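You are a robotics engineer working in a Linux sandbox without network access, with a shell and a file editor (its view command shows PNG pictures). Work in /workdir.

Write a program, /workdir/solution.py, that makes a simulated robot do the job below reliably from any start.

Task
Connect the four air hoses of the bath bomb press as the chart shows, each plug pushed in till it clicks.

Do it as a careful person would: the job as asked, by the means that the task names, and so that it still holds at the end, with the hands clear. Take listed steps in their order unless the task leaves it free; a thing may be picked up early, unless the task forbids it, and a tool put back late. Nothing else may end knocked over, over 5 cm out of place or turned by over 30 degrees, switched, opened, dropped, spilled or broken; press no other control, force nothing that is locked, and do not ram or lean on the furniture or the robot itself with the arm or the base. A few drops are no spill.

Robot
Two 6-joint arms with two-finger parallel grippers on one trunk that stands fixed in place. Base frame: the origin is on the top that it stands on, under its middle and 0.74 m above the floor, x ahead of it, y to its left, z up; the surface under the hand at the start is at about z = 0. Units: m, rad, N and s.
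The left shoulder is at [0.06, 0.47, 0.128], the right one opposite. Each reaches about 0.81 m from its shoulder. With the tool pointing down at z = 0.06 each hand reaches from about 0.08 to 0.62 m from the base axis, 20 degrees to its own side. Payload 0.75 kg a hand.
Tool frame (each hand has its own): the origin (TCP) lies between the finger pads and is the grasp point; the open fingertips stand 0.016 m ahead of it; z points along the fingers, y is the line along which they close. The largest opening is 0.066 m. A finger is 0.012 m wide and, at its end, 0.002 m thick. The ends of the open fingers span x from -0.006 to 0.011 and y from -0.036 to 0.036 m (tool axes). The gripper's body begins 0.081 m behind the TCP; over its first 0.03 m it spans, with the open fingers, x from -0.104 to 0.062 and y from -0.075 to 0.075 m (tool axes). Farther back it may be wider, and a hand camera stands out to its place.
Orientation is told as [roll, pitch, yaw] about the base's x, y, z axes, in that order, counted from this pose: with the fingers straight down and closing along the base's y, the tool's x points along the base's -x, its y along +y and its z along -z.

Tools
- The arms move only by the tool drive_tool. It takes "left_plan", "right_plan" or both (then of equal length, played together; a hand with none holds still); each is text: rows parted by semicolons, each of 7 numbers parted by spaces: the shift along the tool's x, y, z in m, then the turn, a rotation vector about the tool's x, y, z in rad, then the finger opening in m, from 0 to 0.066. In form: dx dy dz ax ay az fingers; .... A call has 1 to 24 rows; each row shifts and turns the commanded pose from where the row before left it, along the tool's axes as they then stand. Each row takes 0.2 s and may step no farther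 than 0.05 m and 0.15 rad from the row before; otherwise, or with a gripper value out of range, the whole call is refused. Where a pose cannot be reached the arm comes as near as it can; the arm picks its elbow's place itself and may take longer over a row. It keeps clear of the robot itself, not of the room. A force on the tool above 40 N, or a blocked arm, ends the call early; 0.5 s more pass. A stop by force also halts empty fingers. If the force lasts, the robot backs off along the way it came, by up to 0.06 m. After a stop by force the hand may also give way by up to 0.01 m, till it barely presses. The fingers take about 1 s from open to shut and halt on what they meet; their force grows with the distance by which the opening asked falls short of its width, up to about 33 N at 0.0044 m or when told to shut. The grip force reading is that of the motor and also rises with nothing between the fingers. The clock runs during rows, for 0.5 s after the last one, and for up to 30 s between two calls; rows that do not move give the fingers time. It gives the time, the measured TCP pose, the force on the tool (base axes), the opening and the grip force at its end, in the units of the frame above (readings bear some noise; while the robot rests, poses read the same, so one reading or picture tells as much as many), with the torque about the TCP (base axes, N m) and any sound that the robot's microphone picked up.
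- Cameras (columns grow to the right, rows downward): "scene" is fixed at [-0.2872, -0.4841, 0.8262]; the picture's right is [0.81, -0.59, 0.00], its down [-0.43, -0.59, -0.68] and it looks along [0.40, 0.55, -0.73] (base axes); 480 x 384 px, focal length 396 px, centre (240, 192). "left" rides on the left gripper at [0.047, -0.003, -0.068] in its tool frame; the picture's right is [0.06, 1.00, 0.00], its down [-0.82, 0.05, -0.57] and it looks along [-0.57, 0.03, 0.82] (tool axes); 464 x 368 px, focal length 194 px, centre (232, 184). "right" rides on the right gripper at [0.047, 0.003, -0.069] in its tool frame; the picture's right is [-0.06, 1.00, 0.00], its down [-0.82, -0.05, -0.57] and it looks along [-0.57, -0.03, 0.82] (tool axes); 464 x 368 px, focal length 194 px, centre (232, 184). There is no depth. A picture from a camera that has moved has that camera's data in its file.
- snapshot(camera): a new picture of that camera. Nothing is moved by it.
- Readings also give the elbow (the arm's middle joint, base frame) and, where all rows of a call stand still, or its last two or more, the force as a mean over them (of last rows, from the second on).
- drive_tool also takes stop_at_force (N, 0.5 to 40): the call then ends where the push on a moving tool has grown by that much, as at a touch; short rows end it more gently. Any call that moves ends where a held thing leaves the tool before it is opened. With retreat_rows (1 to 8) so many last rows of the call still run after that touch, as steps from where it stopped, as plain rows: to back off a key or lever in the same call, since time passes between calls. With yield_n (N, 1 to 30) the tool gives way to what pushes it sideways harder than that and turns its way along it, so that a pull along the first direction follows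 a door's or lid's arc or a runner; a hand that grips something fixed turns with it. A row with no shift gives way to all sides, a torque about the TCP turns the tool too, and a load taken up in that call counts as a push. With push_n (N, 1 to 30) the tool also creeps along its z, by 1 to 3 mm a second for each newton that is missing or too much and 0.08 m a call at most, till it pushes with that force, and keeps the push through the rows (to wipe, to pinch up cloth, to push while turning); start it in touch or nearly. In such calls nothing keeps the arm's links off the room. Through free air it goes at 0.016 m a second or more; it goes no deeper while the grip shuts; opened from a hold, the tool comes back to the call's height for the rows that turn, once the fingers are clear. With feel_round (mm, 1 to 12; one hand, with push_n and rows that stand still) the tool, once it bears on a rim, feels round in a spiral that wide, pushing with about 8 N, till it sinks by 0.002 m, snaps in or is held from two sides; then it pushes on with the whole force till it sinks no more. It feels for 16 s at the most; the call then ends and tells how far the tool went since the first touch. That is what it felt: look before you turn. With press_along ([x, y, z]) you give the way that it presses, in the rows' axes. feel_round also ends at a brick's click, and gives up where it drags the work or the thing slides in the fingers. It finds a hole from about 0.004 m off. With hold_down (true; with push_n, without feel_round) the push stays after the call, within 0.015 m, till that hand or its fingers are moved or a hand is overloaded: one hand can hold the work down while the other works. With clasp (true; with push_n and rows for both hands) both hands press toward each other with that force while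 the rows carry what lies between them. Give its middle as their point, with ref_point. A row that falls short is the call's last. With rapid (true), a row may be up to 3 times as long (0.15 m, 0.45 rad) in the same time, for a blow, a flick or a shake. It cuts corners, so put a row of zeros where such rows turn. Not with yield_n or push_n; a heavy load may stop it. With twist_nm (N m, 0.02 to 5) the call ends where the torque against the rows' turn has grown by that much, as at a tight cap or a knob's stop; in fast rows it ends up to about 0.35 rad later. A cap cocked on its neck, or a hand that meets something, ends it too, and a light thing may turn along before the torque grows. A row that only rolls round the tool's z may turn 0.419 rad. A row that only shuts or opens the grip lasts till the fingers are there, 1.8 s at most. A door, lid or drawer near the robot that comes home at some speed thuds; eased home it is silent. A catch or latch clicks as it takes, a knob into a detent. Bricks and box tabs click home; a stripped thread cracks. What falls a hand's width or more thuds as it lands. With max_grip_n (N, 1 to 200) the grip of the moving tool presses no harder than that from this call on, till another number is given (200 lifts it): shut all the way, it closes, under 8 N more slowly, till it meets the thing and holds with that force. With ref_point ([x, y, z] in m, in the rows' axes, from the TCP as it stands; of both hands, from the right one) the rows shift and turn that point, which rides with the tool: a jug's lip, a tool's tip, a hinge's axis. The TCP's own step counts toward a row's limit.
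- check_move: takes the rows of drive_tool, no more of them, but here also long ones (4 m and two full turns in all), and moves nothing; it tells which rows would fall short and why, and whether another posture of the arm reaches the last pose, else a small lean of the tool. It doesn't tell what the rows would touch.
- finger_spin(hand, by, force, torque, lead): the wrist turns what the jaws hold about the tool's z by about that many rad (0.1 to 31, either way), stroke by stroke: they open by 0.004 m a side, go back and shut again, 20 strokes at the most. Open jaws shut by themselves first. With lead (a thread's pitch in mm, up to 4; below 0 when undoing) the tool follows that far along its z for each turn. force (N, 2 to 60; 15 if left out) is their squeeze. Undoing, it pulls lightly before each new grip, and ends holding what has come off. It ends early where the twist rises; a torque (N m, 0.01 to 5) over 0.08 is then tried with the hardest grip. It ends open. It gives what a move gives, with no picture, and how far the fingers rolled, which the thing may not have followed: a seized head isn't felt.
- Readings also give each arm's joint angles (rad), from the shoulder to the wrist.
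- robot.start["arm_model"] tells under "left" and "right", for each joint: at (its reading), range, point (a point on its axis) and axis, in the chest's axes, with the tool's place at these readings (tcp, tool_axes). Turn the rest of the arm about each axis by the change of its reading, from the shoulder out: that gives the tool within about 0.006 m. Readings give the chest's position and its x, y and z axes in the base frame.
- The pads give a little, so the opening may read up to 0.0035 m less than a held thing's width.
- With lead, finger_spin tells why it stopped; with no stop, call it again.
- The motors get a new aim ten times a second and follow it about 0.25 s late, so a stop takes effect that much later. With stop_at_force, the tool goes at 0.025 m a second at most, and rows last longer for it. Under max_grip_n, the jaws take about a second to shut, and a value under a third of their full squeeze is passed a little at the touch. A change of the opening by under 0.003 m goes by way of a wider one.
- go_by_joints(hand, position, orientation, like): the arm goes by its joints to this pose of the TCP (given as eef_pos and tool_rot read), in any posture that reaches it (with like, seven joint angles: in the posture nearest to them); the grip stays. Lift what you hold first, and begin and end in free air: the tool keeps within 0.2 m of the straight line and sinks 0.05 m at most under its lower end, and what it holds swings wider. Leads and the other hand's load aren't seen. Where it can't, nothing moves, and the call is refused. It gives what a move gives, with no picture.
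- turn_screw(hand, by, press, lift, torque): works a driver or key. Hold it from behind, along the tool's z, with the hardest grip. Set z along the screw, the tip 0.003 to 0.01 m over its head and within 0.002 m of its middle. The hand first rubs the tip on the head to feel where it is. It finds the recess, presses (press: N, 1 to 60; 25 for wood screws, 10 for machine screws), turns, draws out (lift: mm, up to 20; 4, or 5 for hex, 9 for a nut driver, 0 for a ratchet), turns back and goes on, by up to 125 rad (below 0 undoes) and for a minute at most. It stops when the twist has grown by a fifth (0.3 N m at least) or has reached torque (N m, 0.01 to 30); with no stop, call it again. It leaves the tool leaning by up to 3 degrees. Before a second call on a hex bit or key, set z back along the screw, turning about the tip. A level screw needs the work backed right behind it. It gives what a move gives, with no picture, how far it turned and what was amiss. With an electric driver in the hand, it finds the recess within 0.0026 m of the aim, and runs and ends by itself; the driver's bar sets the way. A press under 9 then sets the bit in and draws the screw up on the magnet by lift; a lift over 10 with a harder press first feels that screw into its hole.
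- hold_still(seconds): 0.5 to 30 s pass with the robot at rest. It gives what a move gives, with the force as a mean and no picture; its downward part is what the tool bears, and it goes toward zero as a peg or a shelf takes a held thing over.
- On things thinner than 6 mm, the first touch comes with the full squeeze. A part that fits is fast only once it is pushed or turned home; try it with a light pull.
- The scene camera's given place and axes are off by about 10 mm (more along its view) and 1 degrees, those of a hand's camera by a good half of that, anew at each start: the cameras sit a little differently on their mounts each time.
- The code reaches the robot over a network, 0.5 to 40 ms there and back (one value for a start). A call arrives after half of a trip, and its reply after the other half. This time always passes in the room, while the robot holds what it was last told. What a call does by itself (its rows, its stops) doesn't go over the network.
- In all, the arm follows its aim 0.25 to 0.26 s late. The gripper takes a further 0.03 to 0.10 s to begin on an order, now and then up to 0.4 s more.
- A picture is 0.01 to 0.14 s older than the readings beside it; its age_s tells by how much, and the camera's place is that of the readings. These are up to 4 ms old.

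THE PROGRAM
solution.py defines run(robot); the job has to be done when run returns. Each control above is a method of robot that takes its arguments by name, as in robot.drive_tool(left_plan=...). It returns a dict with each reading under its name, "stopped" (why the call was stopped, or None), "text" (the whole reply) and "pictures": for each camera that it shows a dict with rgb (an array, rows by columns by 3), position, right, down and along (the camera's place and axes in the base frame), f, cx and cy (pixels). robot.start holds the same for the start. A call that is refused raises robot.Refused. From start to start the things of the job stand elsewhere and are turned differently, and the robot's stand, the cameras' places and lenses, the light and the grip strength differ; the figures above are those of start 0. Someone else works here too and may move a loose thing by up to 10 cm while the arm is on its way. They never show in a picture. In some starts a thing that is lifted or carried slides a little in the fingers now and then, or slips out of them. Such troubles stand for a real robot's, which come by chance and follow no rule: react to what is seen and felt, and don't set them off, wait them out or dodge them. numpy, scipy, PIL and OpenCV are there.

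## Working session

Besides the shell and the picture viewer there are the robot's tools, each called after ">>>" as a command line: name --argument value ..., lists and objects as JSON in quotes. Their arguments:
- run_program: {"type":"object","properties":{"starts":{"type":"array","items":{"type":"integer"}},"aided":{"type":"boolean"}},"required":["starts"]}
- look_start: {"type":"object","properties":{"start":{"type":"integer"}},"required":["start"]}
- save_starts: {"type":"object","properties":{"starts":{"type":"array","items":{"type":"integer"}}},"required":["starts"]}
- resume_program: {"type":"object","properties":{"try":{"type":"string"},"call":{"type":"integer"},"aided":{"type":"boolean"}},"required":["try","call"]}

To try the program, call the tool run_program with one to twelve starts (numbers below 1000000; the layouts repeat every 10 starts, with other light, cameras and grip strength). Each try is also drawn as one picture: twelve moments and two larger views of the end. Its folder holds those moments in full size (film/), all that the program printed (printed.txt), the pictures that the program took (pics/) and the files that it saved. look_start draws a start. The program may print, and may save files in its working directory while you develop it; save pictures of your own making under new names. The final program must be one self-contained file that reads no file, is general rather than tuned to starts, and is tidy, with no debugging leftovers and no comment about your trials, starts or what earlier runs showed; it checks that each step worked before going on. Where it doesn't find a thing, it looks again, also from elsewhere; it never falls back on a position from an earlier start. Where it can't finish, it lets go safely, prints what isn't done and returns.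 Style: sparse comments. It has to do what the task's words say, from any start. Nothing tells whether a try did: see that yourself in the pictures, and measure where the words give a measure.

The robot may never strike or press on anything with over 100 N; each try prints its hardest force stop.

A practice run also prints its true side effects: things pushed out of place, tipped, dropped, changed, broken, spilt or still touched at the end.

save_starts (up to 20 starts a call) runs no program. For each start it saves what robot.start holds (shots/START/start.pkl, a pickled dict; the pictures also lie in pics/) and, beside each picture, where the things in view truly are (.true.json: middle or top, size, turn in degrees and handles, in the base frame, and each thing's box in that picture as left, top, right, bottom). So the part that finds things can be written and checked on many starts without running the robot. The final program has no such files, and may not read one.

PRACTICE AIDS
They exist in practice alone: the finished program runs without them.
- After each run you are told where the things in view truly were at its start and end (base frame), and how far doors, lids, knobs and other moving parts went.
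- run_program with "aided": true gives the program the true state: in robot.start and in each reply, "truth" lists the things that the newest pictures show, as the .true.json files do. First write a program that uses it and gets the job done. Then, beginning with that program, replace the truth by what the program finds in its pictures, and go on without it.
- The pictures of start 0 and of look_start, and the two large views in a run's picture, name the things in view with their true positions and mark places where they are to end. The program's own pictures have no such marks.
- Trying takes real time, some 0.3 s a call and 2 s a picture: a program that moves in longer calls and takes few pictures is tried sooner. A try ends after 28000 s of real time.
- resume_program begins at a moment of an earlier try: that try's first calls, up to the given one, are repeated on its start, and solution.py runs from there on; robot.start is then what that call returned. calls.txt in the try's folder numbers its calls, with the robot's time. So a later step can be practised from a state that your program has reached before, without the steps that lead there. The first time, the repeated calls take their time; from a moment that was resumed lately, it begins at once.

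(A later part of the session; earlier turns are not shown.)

View /workdir/dev/a.png

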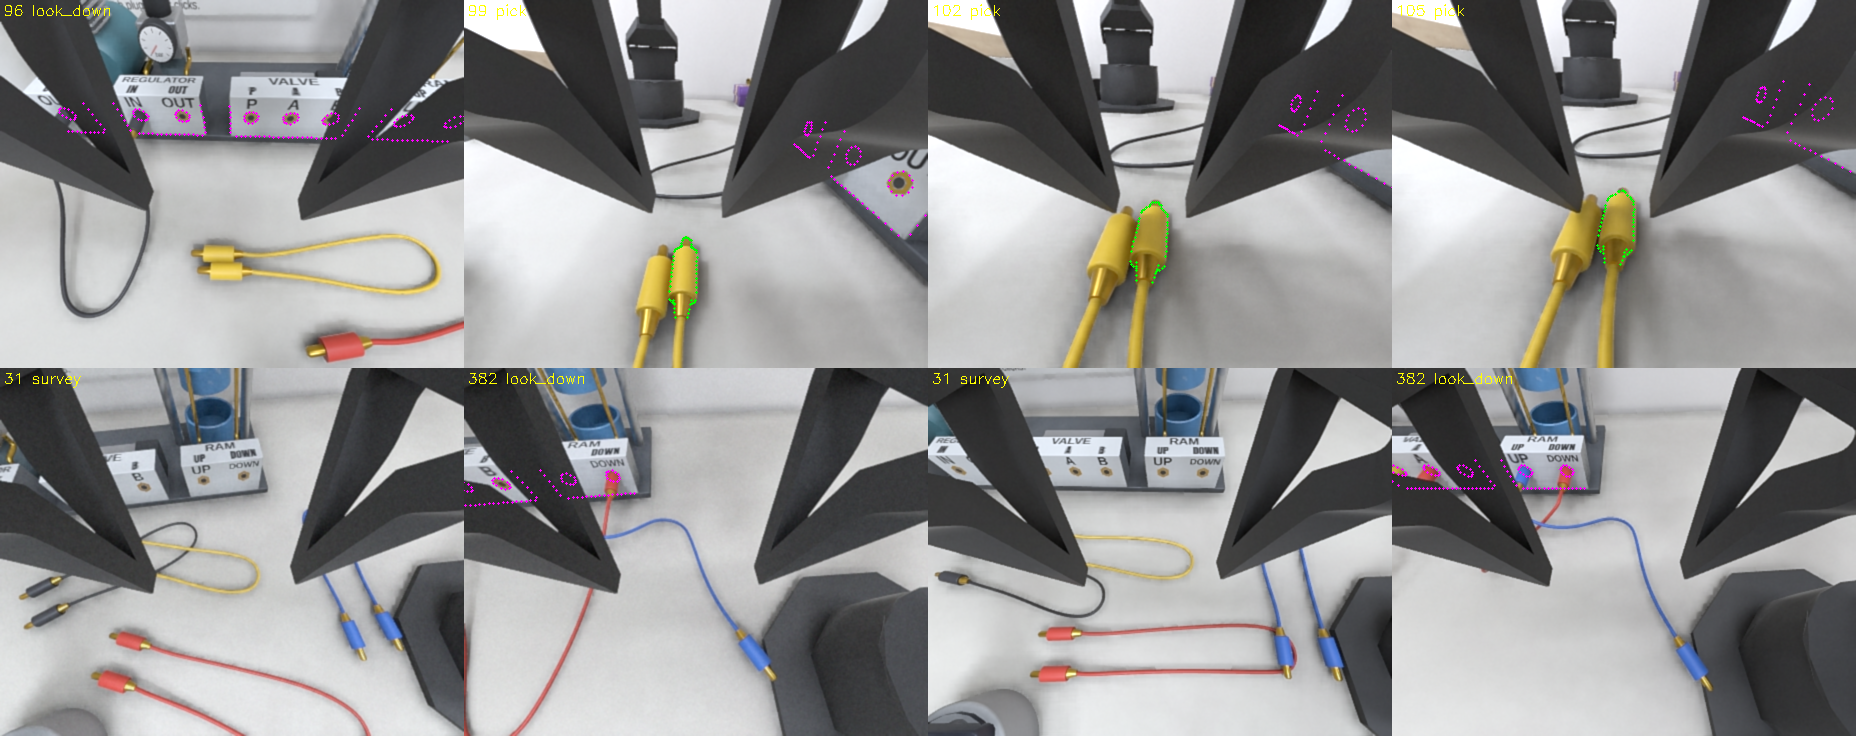

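```bash
cd /workdir && wc -l src/*.py dev/*.py && cat src/a_base.py src/b_see.py
```

```text
  151 src/a_base.py
  231 src/b_see.py
  162 src/c_plug.py
  151 src/d_arm.py
  363 src/e_job.py
   34 dev/common.py
   13 dev/exp.py
    5 dev/fake.py
   67 dev/fingers.py
   49 dev/fit1.py
   71 dev/fit2.py
   54 dev/geo.py
   61 dev/hooks.py
   12 dev/k.py
   37 dev/lib0.py
    6 dev/load.py
   36 dev/lr.py
   12 dev/mont.py
   14 dev/show.py
   14 dev/sum.py
    7 dev/t.py
 1550 total
"""Connects the four air hoses of the bath bomb press, guided by the hand cameras."""
import itertools

import cv2
import numpy as np
from scipy.ndimage import map_coordinates
from scipy.spatial.transform import Rotation

DEG = np.pi / 180
HANDS = ("left", "right")

# Press frame: origin on the table under the port faces, x into the faces, y to the left.
PORT_NAMES = ("compressor OUT", "regulator IN", "regulator OUT", "valve P", "valve A", "valve B",
              "ram UP", "ram DOWN")
PORTS = np.array([[0, y, 0.0455] for y in (0.225, 0.135, 0.085, 0.005, -0.040, -0.085, -0.165, -0.220)])
BLOCKS = ((0.256, 0.194), (0.159, 0.061), (0.029, -0.109), (-0.141, -0.244))
BLOCK_FOOT, BLOCK_TOP = 0.0155, 0.072
HOLE_R, NUT_R = 0.0038, 0.0080
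CHART = {"black": (0, 1), "yellow": (2, 3), "red": (4, 7), "blue": (5, 6)}

# Plug frame: origin in the middle of the barrel, x toward the tip.
BARREL_R, BARREL_END = 0.0074, 0.014
NIPPLE_R, TIP = 0.0035, 0.026
CONE_R, TAIL_R, TAIL = 0.0049, 0.0028, -0.024

# Outline of a shut finger as its hand's camera sees it, in the tool frame.
FINGER = np.array([[0.0161, 0.0177, -0.020], [0.0092, 0.0002, 0.0165],
                   [-0.0008, -0.0001, 0.0158], [-0.0176, 0.0046, -0.030]])
OPEN = 0.066


def unit(v):
    v = np.asarray(v, float)
    return v / np.maximum(np.linalg.norm(v, axis=-1, keepdims=True), 1e-12)


def turn(vector):
    return cv2.Rodrigues(np.asarray(vector, float))[0]


def turn_vector(rot):
    return Rotation.from_matrix(rot).as_rotvec()


def frame(rot=None, at=(0, 0, 0)):
    m = np.eye(4)
    if rot is not None:
        m[:3, :3] = rot
    m[:3, 3] = at
    return m


def nudge(six):
    return frame(turn(six[3:]), six[:3])


def inverse(m):
    return frame(m[:3, :3].T, -m[:3, :3].T @ m[:3, 3])


def place(m, points):
    return np.asarray(points, float) @ m[:3, :3].T + m[:3, 3]


def shifted(m, by):
    return frame(m[:3, :3], m[:3, 3] + by)


def difference(a, b):
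    return np.r_[a[:3, 3] - b[:3, 3], turn_vector(a[:3, :3] @ b[:3, :3].T)]


def squared_up(rot):
    u, _, v = np.linalg.svd(rot)
    return u @ v


def tool_rot(roll, pitch, yaw):
    return Rotation.from_euler("xyz", [roll, pitch, yaw]).as_matrix() * [-1, 1, -1]


def tool_pose(at, yaw, tilt):
    """Fingers down, then raised by tilt toward the heading yaw (degrees)."""
    return frame(tool_rot(0, -tilt * DEG, yaw * DEG), at)


def heading(pose):
    return np.arctan2(-pose[0, 1], pose[1, 1])


def wrapped(angle):
    return (angle + np.pi) % (2 * np.pi) - np.pi


def axis_frame(at, axis):
    x = unit(axis)
    y = unit(np.cross([1e-6, 0, 1], x))
    return frame(np.c_[x, y, np.cross(x, y)], at)


def robust_fit(residuals, x, spread, mean=0.0, steps=4, scale=1.0):
    """Gauss-Newton with Cauchy weights and a Gaussian prior on x."""
    x, spread = np.array(x, float), np.asarray(spread, float)
    for _ in range(steps):
        r = residuals(x)
        jac = np.array([residuals(x + d) - r for d in np.eye(len(x)) * 1e-6]).T / 1e-6
        w = 1 / (1 + (r / scale) ** 2)
        x -= np.linalg.solve(jac.T @ (jac * w[:, None]) + np.diag(spread ** -2),
                             jac.T @ (w * r) + (x - mean) / spread ** 2)
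    return x


class Chain:
    """Kinematics of one arm."""
    JOINTS = [0, 1, 3, 4, 5, 6]

    def __init__(self, start, hand):
        model, chest = start["arm_model"][hand], np.array(start["chest position"])
        self.at = np.array(model["at"])[self.JOINTS]
        self.points = np.array(model["point"])[self.JOINTS] + chest
        self.axes = unit(np.array(model["axis"])[self.JOINTS])
        self.limits = np.array(model["range"])[self.JOINTS]
        self.tool = frame(squared_up(np.array(model["tool_axes"]).T), model["tcp"] + chest)

    def links(self, q):
        rot, at, axes, points = np.eye(3), np.zeros(3), [], []
        for axis, point, angle in zip(self.axes, self.points, q - self.at):
            axes.append(rot @ axis)
            points.append(rot @ point + at)
            rot = rot @ turn(axis * angle)
            at = points[-1] - rot @ point
        return frame(rot, at) @ self.tool, np.array(axes), np.array(points)

    def pose(self, q):
        return self.links(q)[0]

    def jacobian(self, q):
        pose, axes, points = self.links(q)
        return pose, np.vstack([np.cross(axes, pose[:3, 3] - points).T, axes.T])

    def solve(self, goal, q):
        """Joint angles near q that reach the goal, or None."""
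        q = np.array(q, float)
        for _ in range(40):
            pose, jac = self.jacobian(q)
            miss = difference(goal, pose)
            if np.abs(miss).max() < 1e-5:
                return q
            step = np.linalg.solve(jac.T @ jac + 1e-5 * np.eye(6), jac.T @ miss)
            q += step * min(1, 0.4 / np.abs(step).max())
        return None


def sample(image, pixels):
    return map_coordinates(image, [pixels[..., 1], pixels[..., 0]], order=1, mode="nearest")


class Shot:
    """A hand camera's picture, white-balanced, with the arm's state."""

    def __init__(self, arm, picture, q, gap):
        self.arm, self.q, self.gap = arm, q, gap
        self.focal = picture["f"]
        self.centre = np.array([picture["cx"], picture["cy"]]) - 0.5
        rgb = picture["rgb"].astype(np.float32)
        flat = cv2.GaussianBlur(rgb, (0, 0), 2)[::4, ::4].reshape(-1, 3)
        bright = flat[flat.sum(1) > 0.6 * np.percentile(flat.sum(1), 95)]
        self.rgb = cv2.GaussianBlur(rgb / np.median(bright, axis=0), (0, 0), 0.7)
        self.grey = self.rgb.mean(2)
        self.size = np.array(self.grey.shape[::-1])
        self.hide_fingers()

    def tool(self):
        return self.arm.true_pose(self.q)

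    def camera(self):
        return self.tool() @ self.arm.mount

    def project(self, camera, points):
        p = (points - camera[:3, 3]) @ camera[:3, :3]
        return np.where(p[..., 2:] > 0.005, p[..., :2] / np.maximum(p[..., 2:], 0.005), 50) * self.focal + self.centre

    def rays(self, camera, pixels):
        flat = (np.asarray(pixels, float) - self.centre) / self.focal
        return unit(np.concatenate([flat, np.ones_like(flat[..., :1])], -1) @ camera[:3, :3].T)

    def hide_fingers(self):
        self.hidden = np.zeros(self.grey.shape, np.uint8)
        bulge = [[0.032, 0.060, -0.035], [0.020, 0.028, -0.022]]
        for side in (1, -1):
            outline = (np.vstack([bulge, FINGER]) + [0, self.gap / 2, 0]) * [1, side, 1]
            px = self.project(self.arm.mount, outline)
            top = px[-1] + 9 * (px[-1] - px[-2])
            edge = self.centre[0] + side * 2000
            polygon = np.vstack([[edge, px[0, 1]], px, top, [edge, top[1]]])
            cv2.fillPoly(self.hidden, [polygon.round().astype(np.int32)], 1)
        self.hidden = cv2.dilate(self.hidden, np.ones((3, 3), np.uint8))

    def shows(self, pixels, despite_fingers=False):
        inside = ((pixels > 1) & (pixels < self.size - 2)).all(-1)
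        at = np.clip(pixels.round().astype(int), 0, self.size - 1)
        return inside & (despite_fingers | (self.hidden[at[..., 1], at[..., 0]] == 0))

    def normals(self, camera, points, along, outward):
        px = self.project(camera, points)
        tangent = unit(self.project(camera, points + 1e-4 * along) - px)
        normal = tangent[:, ::-1] * [1, -1]
        side = ((self.project(camera, points + 1e-4 * outward) - px) * normal).sum(1)
        return px, normal * np.where(side < 0, -1, 1)[:, None]

    def find_edges(self, image, pixels, normals, reach, least, despite_fingers=False):
        """Steepest rise of the image along each normal: whether there is one, and where."""
        steps = np.arange(-reach - 1, reach + 1.01, 0.25)
        line = pixels[:, None] + normals[:, None] * steps[:, None]
        profile = sample(image, line)
        rise = profile[:, 8:] - profile[:, :-8]
        shown = self.shows(line, despite_fingers)
        rise = np.where(shown[:, 8:] & shown[:, :-8], rise, -9)
        best = (rise * (1 - 0.3 * (steps[4:-4] / reach) ** 2)).argmax(1)
        rows, near = np.arange(len(pixels)), np.clip(best[:, None] + np.arange(-3, 4), 0, rise.shape[1] - 1)
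        peak, around = rise[rows, best], rise[rows[:, None], near]
        weight = np.maximum(around - 0.8 * peak[:, None], 0) + 1e-9
        offset = (weight * steps[near + 4]).sum(1) / weight.sum(1)
        found = (peak > least) & (around.min(1) > -9) & (np.abs(offset) < reach - 0.3)
        return found, pixels + normals * offset[:, None]


def finger_samples(gap):
    points, along, outward = [], [], []
    for side, (k, count) in itertools.product((1, -1), enumerate((14, 5, 14))):
        a, b = (FINGER[k:k + 2] + [0, gap / 2, 0]) * [1, side, 1]
        for t in np.linspace(0.12, 0.88, count):
            points.append(a + t * (b - a))
            along.append(b - a)
            outward.append([1, 0, 0] if k == 0 else [0, -side, 0])
    return np.array(points), np.array(along), np.array(outward, float)


def fit_mount(shots, told):
    """The camera's true place on its hand, from the outline of the fingers; None if not seen."""
    shot = shots[0]
    grey = np.mean([np.minimum(s.grey, 0.8) for s in shots], axis=0)
    soft = cv2.GaussianBlur(grey, (0, 0), 1.5)
    points, along, outward = finger_samples(shot.gap)
    normals = shot.normals(told, points, along, outward)[1]
    side = np.arange(-0.014, 0.0141, 0.001)
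    grid = np.array(list(itertools.product(side, side, np.arange(-0.018, 0.0181, 0.002))))
    px = shot.project(np.eye(4), place(inverse(told), points)[None] - grid[:, None])
    score = (sample(soft, px + 3 * normals) - sample(soft, px - 3 * normals)).mean(1)
    x = np.r_[grid[score.argmax()], 0, 0, 0]
    for reach in (5, 3, 2):
        px, normals = shot.normals(told @ nudge(x), points, along, outward)
        found, seen = shot.find_edges(grey, px, normals, reach, 0.08, True)
        x = robust_fit(lambda v: ((shot.project(told @ nudge(v), points) - seen) * normals).sum(1)[found] / 0.4,
                       x, [0.005] * 3 + [0.007] * 3, scale=reach)
    return told @ nudge(x) if found.mean() > 0.6 else None


def press_samples():
    """Points on the press's edges, with the edge's way, its bright side and its port (or -1)."""
    rows = []
    for left, right in BLOCKS:
        for y in np.arange(right + 0.005, left - 0.004, 0.006):
            rows.append([0, y, BLOCK_FOOT, 0, 1, 0, 0, 0, 1, -1])
        for (y, side), z in itertools.product(((left, -1), (right, 1)), np.arange(0.021, 0.063, 0.008)):
            if abs(y) < 0.24:
                rows.append([0, y, z, 0, 0, 1, 0, side, 0, -1])
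    for k, port in enumerate(PORTS):
        for angle in np.arange(6) * 60 * DEG:
            out, along = np.array([[0, np.cos(angle), np.sin(angle)], [0, -np.sin(angle), np.cos(angle)]])
            for slide in (-0.002, 0.002):
                rows.append([*(port + NUT_R * out + slide * along), *along, *out, k])
    rows = np.array(rows)
    return rows[:, :3], rows[:, 3:6], rows[:, 6:9], rows[:, 9].astype(int)


EDGES, EDGE_WAY, EDGE_BRIGHT, EDGE_PORT = press_samples()


def press_edges(shot, camera, reach):
    """Finds the press's edges near where a camera at this place in the press frame expects them."""
    px, normals = shot.normals(camera, EDGES, EDGE_WAY, EDGE_BRIGHT)
    view = camera[:3, 3] - EDGES
    facing = (unit(view)[:, 0] < -0.4) & (np.linalg.norm(view, axis=1) < 0.36) & shot.shows(px)
    found, seen = shot.find_edges(shot.rgb[..., 2], px, normals, reach, 0.07)
    inner = shot.rgb[..., 0] - shot.rgb[..., 2]
    found &= facing & ((EDGE_PORT < 0) | (sample(inner, seen - 1.2 * normals) > 0.07))
    return np.flatnonzero(found), seen[found], normals[found], facing


def edge_misses(shot, camera, edges):
    index, seen, normals, _ = edges
    return ((shot.project(camera, EDGES[index]) - seen) * normals).sum(1)


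def find_nuts(shot):
    """Pixels of the ports' brass nuts: small brass blobs, darker in the middle, on a bright ground."""
    red, green, blue = shot.rgb.transpose(2, 0, 1)
    brass = ((red - blue) / (3 * shot.grey + 0.2) > 0.075) & (green > 0.55 * red) & (shot.hidden == 0)
    nuts = []
    for outline in cv2.findContours(brass.astype(np.uint8), cv2.RETR_EXTERNAL, cv2.CHAIN_APPROX_NONE)[0]:
        m = cv2.moments(outline)
        if m["m00"] < 20 or m["m00"] < 0.85 * cv2.contourArea(cv2.convexHull(outline)):
            continue
        middle = np.array([m["m10"], m["m01"]]) / m["m00"]
        spokes = outline[:, 0] - middle
        ring = sample(red, middle + 0.7 * spokes)
        if sample(red, middle[None])[0] < 0.8 * np.percentile(ring, 25) and \
                np.median(sample(blue, middle + 1.4 * spokes)) > 0.35:
            nuts.append(middle)
    return np.array(nuts).reshape(-1, 2)


def press_frame(x, y, yaw):
    return frame(turn([0, 0, yaw]), [x, y, 0])


def match_nuts(shot):
    """Tells which port each nut is: (port numbers, pixels, press x, y and yaw), or None."""
    nuts, camera = find_nuts(shot), shot.camera()
    rays = shot.rays(camera, nuts)
    nuts, rays = nuts[rays[:, 2] < -0.1], rays[rays[:, 2] < -0.1]
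    spots = (camera[:3, 3] + rays * (PORTS[0, 2] - camera[2, 3]) / rays[:, 2:])[:, :2]
    spread = np.r_[0.1, 0.2, 0.2, [0.006] * 3, [0.05] * 3]
    tried, results = set(), []
    for (a, b), (i, j) in itertools.product(itertools.permutations(range(len(nuts)), 2),
                                            itertools.combinations(range(len(PORTS)), 2)):
        way = (spots[a] - spots[b]) / (PORTS[i, 1] - PORTS[j, 1])
        if not 0.65 < np.linalg.norm(way) < 1.5 or unit(way)[1] < 0.6:
            continue
        gaps = np.linalg.norm(spots[a] + np.outer(PORTS[:, 1] - PORTS[i, 1], way) - spots[:, None], axis=2)
        pairs = tuple((n, gaps[n].argmin()) for n in range(len(nuts)) if gaps[n].min() < 0.016)
        if len({p for _, p in pairs}) < max(3, len(pairs)) or pairs in tried:
            continue
        tried.add(pairs)
        seen, ports = nuts[[n for n, _ in pairs]], [p for _, p in pairs]
        guess = np.r_[spots[a] - PORTS[i, 1] * unit(way), np.arctan2(-way[0], way[1]), np.zeros(6)]

        def local(v):
            return inverse(press_frame(*v[:3])) @ camera @ nudge(v[3:])

        def misses(v):
            return (shot.project(local(v), PORTS[ports]) - seen).ravel() / 0.6

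        x = robust_fit(misses, guess, spread, np.r_[guess[:2], np.zeros(7)], steps=6, scale=30)
        cost = (misses(x) ** 2).sum() + ((x / spread)[2:] ** 2).sum()
        edges = press_edges(shot, local(x), 5)
        support = (EDGE_PORT[edges[0]] < 0).sum() / max((edges[3] & (EDGE_PORT < 0)).sum(), 1)
        results.append((12 * len(ports) - cost + 20 * support, ports, seen, x[:3]))
    results.sort(key=lambda r: -r[0])
    rivals = [r for r in results[1:] if np.linalg.norm(r[3][:2] - results[0][3][:2]) > 0.03]
    if not results or results[0][0] < 30 or (rivals and rivals[0][0] > results[0][0] - 8):
        return None
    return results[0][1:]


def calibrate(arms, shots, matches, press):
    """Fits the joints' zero errors and the press's place to the pictures; gives the press's frame."""
    each = np.r_[np.array([1.2, 0.7, 0.7, 3, 2, 4]) * DEG, [0.0007] * 3, [0.005] * 3]
    spread = np.r_[np.tile(each, len(arms)), 0.1, 0.1, 0.2]
    x = np.r_[np.concatenate([a.offsets for a in arms]), press[:2, 3], np.arctan2(press[1, 0], press[0, 0])]
    mean = np.r_[np.zeros(len(x) - 3), x[-3:]]

    def cameras(v):
        for k, arm in enumerate(arms):
            arm.offsets = v[12 * k:12 * k + 12].copy()
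        back = inverse(press_frame(*v[-3:]))
        return [back @ s.camera() for s in shots]

    def nut_misses(v):
        return np.concatenate([(s.project(c, PORTS[m[0]]) - m[1]).ravel()
                               for s, c, m in zip(shots, cameras(v), matches) if m]) / 0.7

    if any(matches):
        x = robust_fit(nut_misses, x, spread, mean, scale=50)
        x = robust_fit(nut_misses, x, spread, mean, scale=3)
    for reach in (5, 3, 2):
        edges = [press_edges(s, c, reach) for s, c in zip(shots, cameras(x))]
        x = robust_fit(lambda v: np.concatenate([edge_misses(*view) for view in zip(shots, cameras(v), edges)]),
                       x, spread, mean, steps=3, scale=reach / 3)
    cameras(x)
    return press_frame(*x[-3:])
```

```bash
cd /workdir && cat src/c_plug.py src/d_arm.py
```

```text
def plug_radius(x):
    nose = np.sqrt(np.maximum(NIPPLE_R ** 2 - np.maximum(x - TIP + NIPPLE_R, 0) ** 2, 0))
    cone = np.interp(x, [TAIL, -BARREL_END], [TAIL_R, CONE_R], left=0)
    return np.where(x > BARREL_END, nose, np.where(x < -BARREL_END, cone, BARREL_R))


def plug_outline(eye):
    """The plug's outline from an eye in its frame: points, ways, outsides, brass, barrel behind."""
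    rows, axis = [], np.array([1.0, 0, 0])
    bearing, away = np.arctan2(eye[2], eye[1]), np.hypot(eye[1], eye[2])

    def spoke(angle):
        return np.array([0, np.cos(bearing + angle), np.sin(bearing + angle)])

    for x0, x1, r0, r1, count, brass in ((-0.012, 0.012, BARREL_R, BARREL_R, 9, 0),
                                         (0.016, TIP - NIPPLE_R, NIPPLE_R, NIPPLE_R, 4, 1),
                                         (TAIL, -BARREL_END, TAIL_R, CONE_R, 5, 1)):
        slope = (r1 - r0) / (x1 - x0)
        angle = np.arccos(np.clip((r0 + slope * (eye[0] - x0)) / away, -1, 1))
        for side, x in itertools.product((1, -1), np.linspace(x0 + 0.001, x1 - 0.001, count)):
            out = spoke(side * angle)
            rows.append([*(x * axis + (r0 + slope * (x - x0)) * out), *(axis + slope * out), *out, brass])
    for end, angle in itertools.product((1, -1), np.arange(-75, 76, 12.5) * DEG):
        angle += np.pi * (end * eye[0] > BARREL_END)
        rows.append([*(end * BARREL_END * axis + BARREL_R * spoke(angle)), *spoke(angle + np.pi / 2),
                     *(end * axis + spoke(angle)), 0])
    ball = (TIP - NIPPLE_R) * axis
    ahead = unit(np.cross(eye - ball, spoke(np.pi / 2)))
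    for angle in np.arange(-60, 61, 20) * DEG:
        out = np.cos(angle) * ahead + np.sin(angle) * spoke(np.pi / 2)
        rows.append([*(ball + NIPPLE_R * out), *np.cross(out, unit(eye - ball)), *out, 1])
    rows = np.array(rows)
    points, along, outward, brass = rows[:, :3], rows[:, 3:6], rows[:, 6:9], rows[:, 9] > 0
    sight = unit(eye - points)
    normal = unit(np.cross(sight, along))
    normal *= np.sign((normal * outward).sum(1))[:, None]
    reach = np.arange(-0.04, 0.04, 0.0005)

    def meets(aside):
        ray = (points + aside * normal)[:, None] + sight[:, None] * reach[:, None]
        return np.hypot(ray[..., 1], ray[..., 2]) < plug_radius(ray[..., 0])

    outer, inner = meets(0.0007), meets(-0.0007)
    covered = np.where(brass, (outer | inner)[:, reach > 0.005].any(1), outer.any(1))
    keep = ~covered & ~(brass & outer[:, reach >= 0].any(1))
    return points[keep], along[keep], normal[keep], brass[keep], outer.any(1)[keep]


def paint_strength(shot, colour):
    """An image that is high on this colour and rises linearly across its edges."""
    red, green, blue = shot.rgb.transpose(2, 0, 1)
    return {"red": red - green, "blue": blue - red, "yellow": green - blue, "brass": green - blue,
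            "black": 0.7 * (1 - shot.rgb.max(2))}[colour]


def paint_share(shot, colour):
    """For each pixel, from 0 to 1, how much it looks like this colour."""
    red, green, blue = shot.rgb.transpose(2, 0, 1)
    top = shot.rgb.max(2)

    def above(value, low, high):
        return np.clip((value - low) / (high - low), 0, 1)

    if colour == "black":
        return above(-top, -0.72, -0.5) * above(-(top - shot.rgb.min(2)) / (top + 0.1), -0.4, -0.25)
    strength = {"red": red - 1.15 * green, "blue": blue - np.maximum(red, 0.9 * green)}.get(colour, green - blue)
    return above(strength / (top + 0.1), 0.1, 0.28)


def clutter(shot):
    """For each pixel, from 0 to 1, how much it looks like a hose or a plug rather than bare table."""
    dark = np.clip((0.6 - shot.rgb.max(2)) / 0.12, 0, 1)
    return np.max([dark] + [paint_share(shot, colour) for colour in ("red", "blue", "yellow")], axis=0)


def plug_likeness(shot, colour, middles, axes, shares):
    """How well plugs with these middles and axes match the picture, about 1 at best."""
    camera = shot.camera()
    sight = unit(camera[:3, 3] - middles)
    across = unit(np.cross(axes, sight))
    lean = (axes * sight).sum(1)
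    stretch = np.minimum(BARREL_R * np.abs(lean) / np.sqrt(1.01 - lean ** 2), 0.0095)
    paint, brass = shares

    def look(image, spots, unseen):
        spots = np.array(spots)
        along = spots[:, 0] + stretch[:, None] * spots[:, 2] * (spots[:, 0] * lean[:, None] < 0)
        px = shot.project(camera, middles[:, None] + along[..., None] * axes[:, None] + spots[:, 1:2] * across[:, None])
        return np.where(shot.shows(px), sample(image, px), unseen)

    barrel = look(paint, [(x, y, 0) for x in (-0.0095, -0.004, 0.004, 0.0095) for y in (-0.005, 0, 0.005)], 0.3).mean(1)
    beside = look(paint, [(x, y, 0) for y in (-0.0105, 0.0105) for x in (-0.01, 0, 0.01)], 0.5).reshape(-1, 2, 3).mean(2)
    shoulders = look(paint, [(x, y, np.sign(x) * 0.6) for x in (-0.0185, 0.018) for y in (-0.0068, 0.0068)], 0.5).mean(1)
    nipple = look(brass, [(0.0175, 0, 0.8), (0.0215, 0, 0.3)], 0.2).mean(1)
    cone = look(brass, [(-0.017, 0, -0.7), (-0.0205, 0, -0.3)], 0.2).mean(1)
    hose = look(paint, [(x, y, 0) for x in (-0.03, -0.034, -0.038) for y in (-0.002, 0, 0.002)], 0.5)
    beyond = look(paint, [(x, y, 0) for x in (0.032, 0.036, 0.04) for y in (-0.002, 0, 0.002)], 0.3)
    lead = hose.reshape(-1, 3, 3).max(2).mean(1) - beyond.reshape(-1, 3, 3).max(2).mean(1)
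    return barrel * (0.55 + 0.2 * lead + 0.25 * np.minimum(nipple, cone) - 0.35 * beside.min(1)
                     - 0.1 * beside.max(1) - 0.25 * shoulders + 0.2 * (nipple + cone - 2))


def spot_plugs(shot, colour, where, height=BARREL_R, pitches=(0,)):
    """Plugs of a colour in one picture whose middles pass the test where(): (score, pose), best first."""
    shares = paint_share(shot, colour), paint_share(shot, "brass")
    camera = shot.camera()
    rows, columns = np.nonzero((shares[0] > 0.5) & (shot.hidden == 0))
    rays = shot.rays(camera, np.c_[columns, rows])
    rays = rays[rays[:, 2] < -0.2]
    middles = camera[:3, 3] + rays * (height - camera[2, 3]) / rays[:, 2:]
    middles = np.unique(np.round(middles[:, :2] / 0.0015), axis=0) * 0.0015
    middles = np.c_[middles, np.full(len(middles), height)]
    middles = middles[where(middles) & (np.linalg.norm(middles - camera[:3, 3], axis=1) < 0.4)]
    ring = np.array([[np.cos(a), np.sin(a), 0] for a in np.arange(8) * np.pi / 4])
    solid = sample(shares[0], shot.project(camera, middles[:, None] + 0.0045 * ring)).mean(1) > 0.8
    near_brass = sample(shares[1], shot.project(camera, middles[:, None] + 0.02 * unit(
        np.vstack([ring + k * np.roll(ring, 1, axis=0) for k in (0, 0.35, 1, 2.9)])))).max(1, initial=0) > 0.4
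    middles = middles[solid & near_brass]
    axes = np.array([[np.cos(a) * np.cos(p * DEG), np.sin(a) * np.cos(p * DEG), np.sin(p * DEG)]
                     for a in np.arange(0, 360, 7.5) * DEG for p in pitches])
    if not len(middles):
        return []
    scores = np.array([plug_likeness(shot, colour, middles, np.tile(a, (len(middles), 1)), shares) for a in axes])
    found = []
    while scores.max() > 0.4:
        a, m = np.unravel_index(scores.argmax(), scores.shape)
        found.append((scores[a, m], axis_frame(middles[m], axes[a])))
        local = place(inverse(found[-1][1]), middles)
        scores[:, (np.abs(local[:, 0]) < 0.026) & (np.abs(local[:, 1]) < 0.012)] = 0
    return found


def fit_plug(views, colour, guess, spread, reaches=(5, 3, 2), start=None, in_hand=False):
    """Fits a plug's outline in views of (shot, camera); gives its pose and the share of the outline seen."""
    def posed(v):
        return guess @ nudge(np.r_[v[:3], 0, v[3:]])

    x = np.zeros(5)
    if start is not None:
        local = inverse(guess) @ start
        x = np.r_[local[:3, 3], -np.arcsin(local[2, 0]), np.arctan2(local[1, 0], local[0, 0])]
    images = [(-paint_strength(s, colour), -paint_strength(s, "brass")) for s, _ in views]
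    for reach in reaches:
        data, expected = [], 0
        for (shot, camera), pair in zip(views, images):
            local = inverse(posed(x)) @ camera
            points, along, outward, brass, backed = plug_outline(local[:3, 3])
            px, normals = shot.normals(local, points, along, outward)
            for image, part in zip(pair, (~brass, brass & ~(backed & (colour == "yellow")))):
                free = in_hand and (colour != "black" or image is pair[1])
                found, seen = shot.find_edges(image, px[part], normals[part], reach, 0.06, free)
                data.append((shot, camera, points[part][found], seen[found], normals[part][found]))
                expected += shot.shows(px[part] + 2 * normals[part], free).sum()

        def misses(v):
            back = inverse(posed(v))
            return np.concatenate([((s.project(back @ c, p) - u) * n).sum(1) for s, c, p, u, n in data]) / 0.7

        x = robust_fit(misses, x, spread, steps=3, scale=reach / 2)
    return posed(x), (np.abs(misses(x)) < 1.5).sum() / max(expected, 25)


class Stuck(Exception):
    """A move could not be planned or did not get through."""


class Arm:
    """One arm: its calibration, and moves that allow for its soft, sticking joints."""
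    STICTION = np.array([0.0058, 0.0095, 0.0085, 0.0035, 0.003, 0.005])
    STIFFNESS = np.array([72.0, 140, 180, 65, 60, 30])

    def __init__(self, robot, hand):
        self.robot, self.hand, self.side = robot, hand, 1 if hand == "left" else -1
        self.chain = Chain(robot.start, hand)
        self.offsets = np.zeros(12)
        self.clicks = 0
        self.read(robot.start)
        picture = robot.start["pictures"].get(hand) or robot.snapshot(camera=hand)["pictures"][hand]
        axes = squared_up(np.c_[picture["right"], picture["down"], picture["along"]])
        self.mount = inverse(self.chain.pose(self.q)) @ frame(axes, picture["position"])
        self.aim, self.way, self.opening = self.q, np.zeros(6), min(self.gap, OPEN)

    def read(self, reply):
        told = frame(tool_rot(*reply[self.hand + "_tool_rot"]), reply[self.hand + "_eef_pos"])
        rough = np.array(reply[self.hand + "_joint angles"])[Chain.JOINTS]
        fine = self.chain.solve(told, rough)
        self.q = fine if fine is not None and np.abs(fine - rough).max() < 0.05 else rough
        self.gap = reply[self.hand + "_finger_gap"]
        self.force = np.array(reply[self.hand + "_contact_force"])
        self.listen(reply)

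    def listen(self, reply):
        self.clicks += any(word in str(reply.get("heard")) for word in ("snap", "click"))

    def true_pose(self, q):
        return self.chain.pose(q + self.offsets[:6]) @ nudge(self.offsets[6:])

    def tool(self):
        return self.true_pose(self.q)

    def joints_for(self, pose, near):
        q = self.chain.solve(pose @ inverse(nudge(self.offsets[6:])), near + self.offsets[:6])
        return None if q is None else q - self.offsets[:6]

    def within_limits(self, q, margin):
        return q is not None and ((q > self.chain.limits[:, 0] + margin) & (q < self.chain.limits[:, 1] - margin)).all()

    def posture(self, pose):
        """Joint angles of the elbow-up posture at this pose, or None."""
        out = pose[:3, 3] - 0.2 * pose[:3, 2] - self.chain.points[0]
        swing = np.arctan2(-self.side * out[1], out[0])
        q = self.joints_for(pose, np.array([swing, 0.2, 1.6, 0, 1.4, swing + self.side * heading(pose)]))
        if q is not None:
            q[5] = wrapped(q[5])
        return q if self.within_limits(q, 0.08) and q[4] > 0.2 else None

    def look(self):
        reply = self.robot.snapshot(camera=self.hand)
        self.listen(reply)
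        return Shot(self, reply["pictures"][self.hand], self.q, self.gap)

    def rows(self, aims):
        poses = [self.chain.pose(q) for q in [self.aim, *aims]]
        steps = [inverse(a) @ b for a, b in zip(poses, poses[1:])]
        return {self.hand + "_plan": "; ".join(
            " ".join(f"{v:.6f}" for v in (*s[:3, 3], *turn_vector(s[:3, :3]), self.opening)) for s in steps)}

    def send(self, aims):
        """Plays rows through these joint angles, and one at rest."""
        rows, last = [], self.aim
        for q in aims:
            move = difference(self.chain.pose(q), self.chain.pose(last))
            count = int(max(np.linalg.norm(move[:3]) / 0.044, np.linalg.norm(move[3:]) / 0.135)) + 1
            rows += [last + (q - last) * (k + 1) / count for k in range(count)]
            last = q
        rows.append(last)
        for first in range(0, len(rows), 24):
            reply = self.robot.drive_tool(**self.rows(rows[first:first + 24]))
            self.read(reply)
            self.aim = rows[first:first + 24][-1]
            if reply["stopped"]:
                self.aim = self.q
                raise Stuck(reply["stopped"])

    def route(self, poses, q=None, step=0.03):
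        """Joint angles along straight lines through the poses; None if they leave the arm's reach."""
        q = self.q if q is None else q
        path, start = [], self.true_pose(q)
        for pose in poses:
            end = self.posture(pose)
            if end is None:
                return None
            spin = self.side * (end[5] - q[5] - end[0] + q[0])
            spin += wrapped(heading(pose) - heading(start) - spin)
            lean = turn_vector(turn([0, 0, -spin]) @ pose[:3, :3] @ start[:3, :3].T)
            move = pose[:3, 3] - start[:3, 3]
            count = int(max(np.linalg.norm(move) / step, np.hypot(spin, np.linalg.norm(lean)) / 0.12)) + 1
            for share in np.arange(1, count + 1) / count:
                rot = turn([0, 0, spin * share]) @ turn(lean * share) @ start[:3, :3]
                q = self.joints_for(frame(rot, start[:3, 3] + move * share), q)
                if not self.within_limits(q, 0.02):
                    return None
                path.append(q)
            start = pose
        return path

    def clears_itself(self, path):
        some = [path[k] for k in np.unique(np.linspace(0, len(path) - 1, 24).round().astype(int))]
        try:
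            return not self.robot.check_move(**self.rows(some)).get(self.hand + " hand would fall short")
        except self.robot.Refused:
            return False

    def follow(self, path):
        before = self.q
        self.send(path)
        late = path[-1] - (path[-3] if len(path) > 2 else before)
        self.take_stock(np.where(np.abs(late) > 0.012, np.sign(late), 0))
        if np.abs(self.q - path[-1]).max() > 0.06:
            raise Stuck("the arm fell short")

    def take_stock(self, moved):
        """Corrects the record of the command: a joint that has moved trails it by its stiction."""
        lag = np.clip(self.aim - self.q, -2 * self.STICTION, 2 * self.STICTION)
        self.aim = self.q + np.where(moved, (lag + moved * self.STICTION) / 2, lag)
        self.way = np.where(moved, moved, self.way)

    def creep(self, pose, tries=1, within=0.0007):
        """Short, exact steps: each joint is aimed beyond its goal by as much as it sticks."""
        for _ in range(tries):
            goal, before = self.joints_for(pose, self.q), self.q
            if not self.within_limits(goal, 0):
                raise Stuck("out of reach")
            way = np.sign(goal - before)
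            lead = way * self.STICTION * np.where(way == self.way, 1, 0.75)
            aim = goal + lead
            aim = np.where(way * (aim - self.aim) > 0, aim, self.aim + goal - before)
            aim = np.where(np.abs(goal - before) > 0.001, aim, self.aim)
            self.send([(self.aim + aim) / 2, aim, aim])
            self.take_stock(np.where(np.abs(self.q - before) > 0.003, np.sign(self.q - before), 0))
            if np.linalg.norm(self.tool()[:3, 3] - pose[:3, 3]) < within:
                return

    def bear(self, move, force):
        """Shifts the command by a small move, and by the give of the joints under more force."""
        jac = self.chain.jacobian(self.q + self.offsets[:6])[1]
        self.send([self.aim + np.linalg.solve(jac, move) + jac[:3].T @ force / self.STIFFNESS])

    def grip(self, opening):
        self.opening = opening
        self.send([self.aim] * 2)
```

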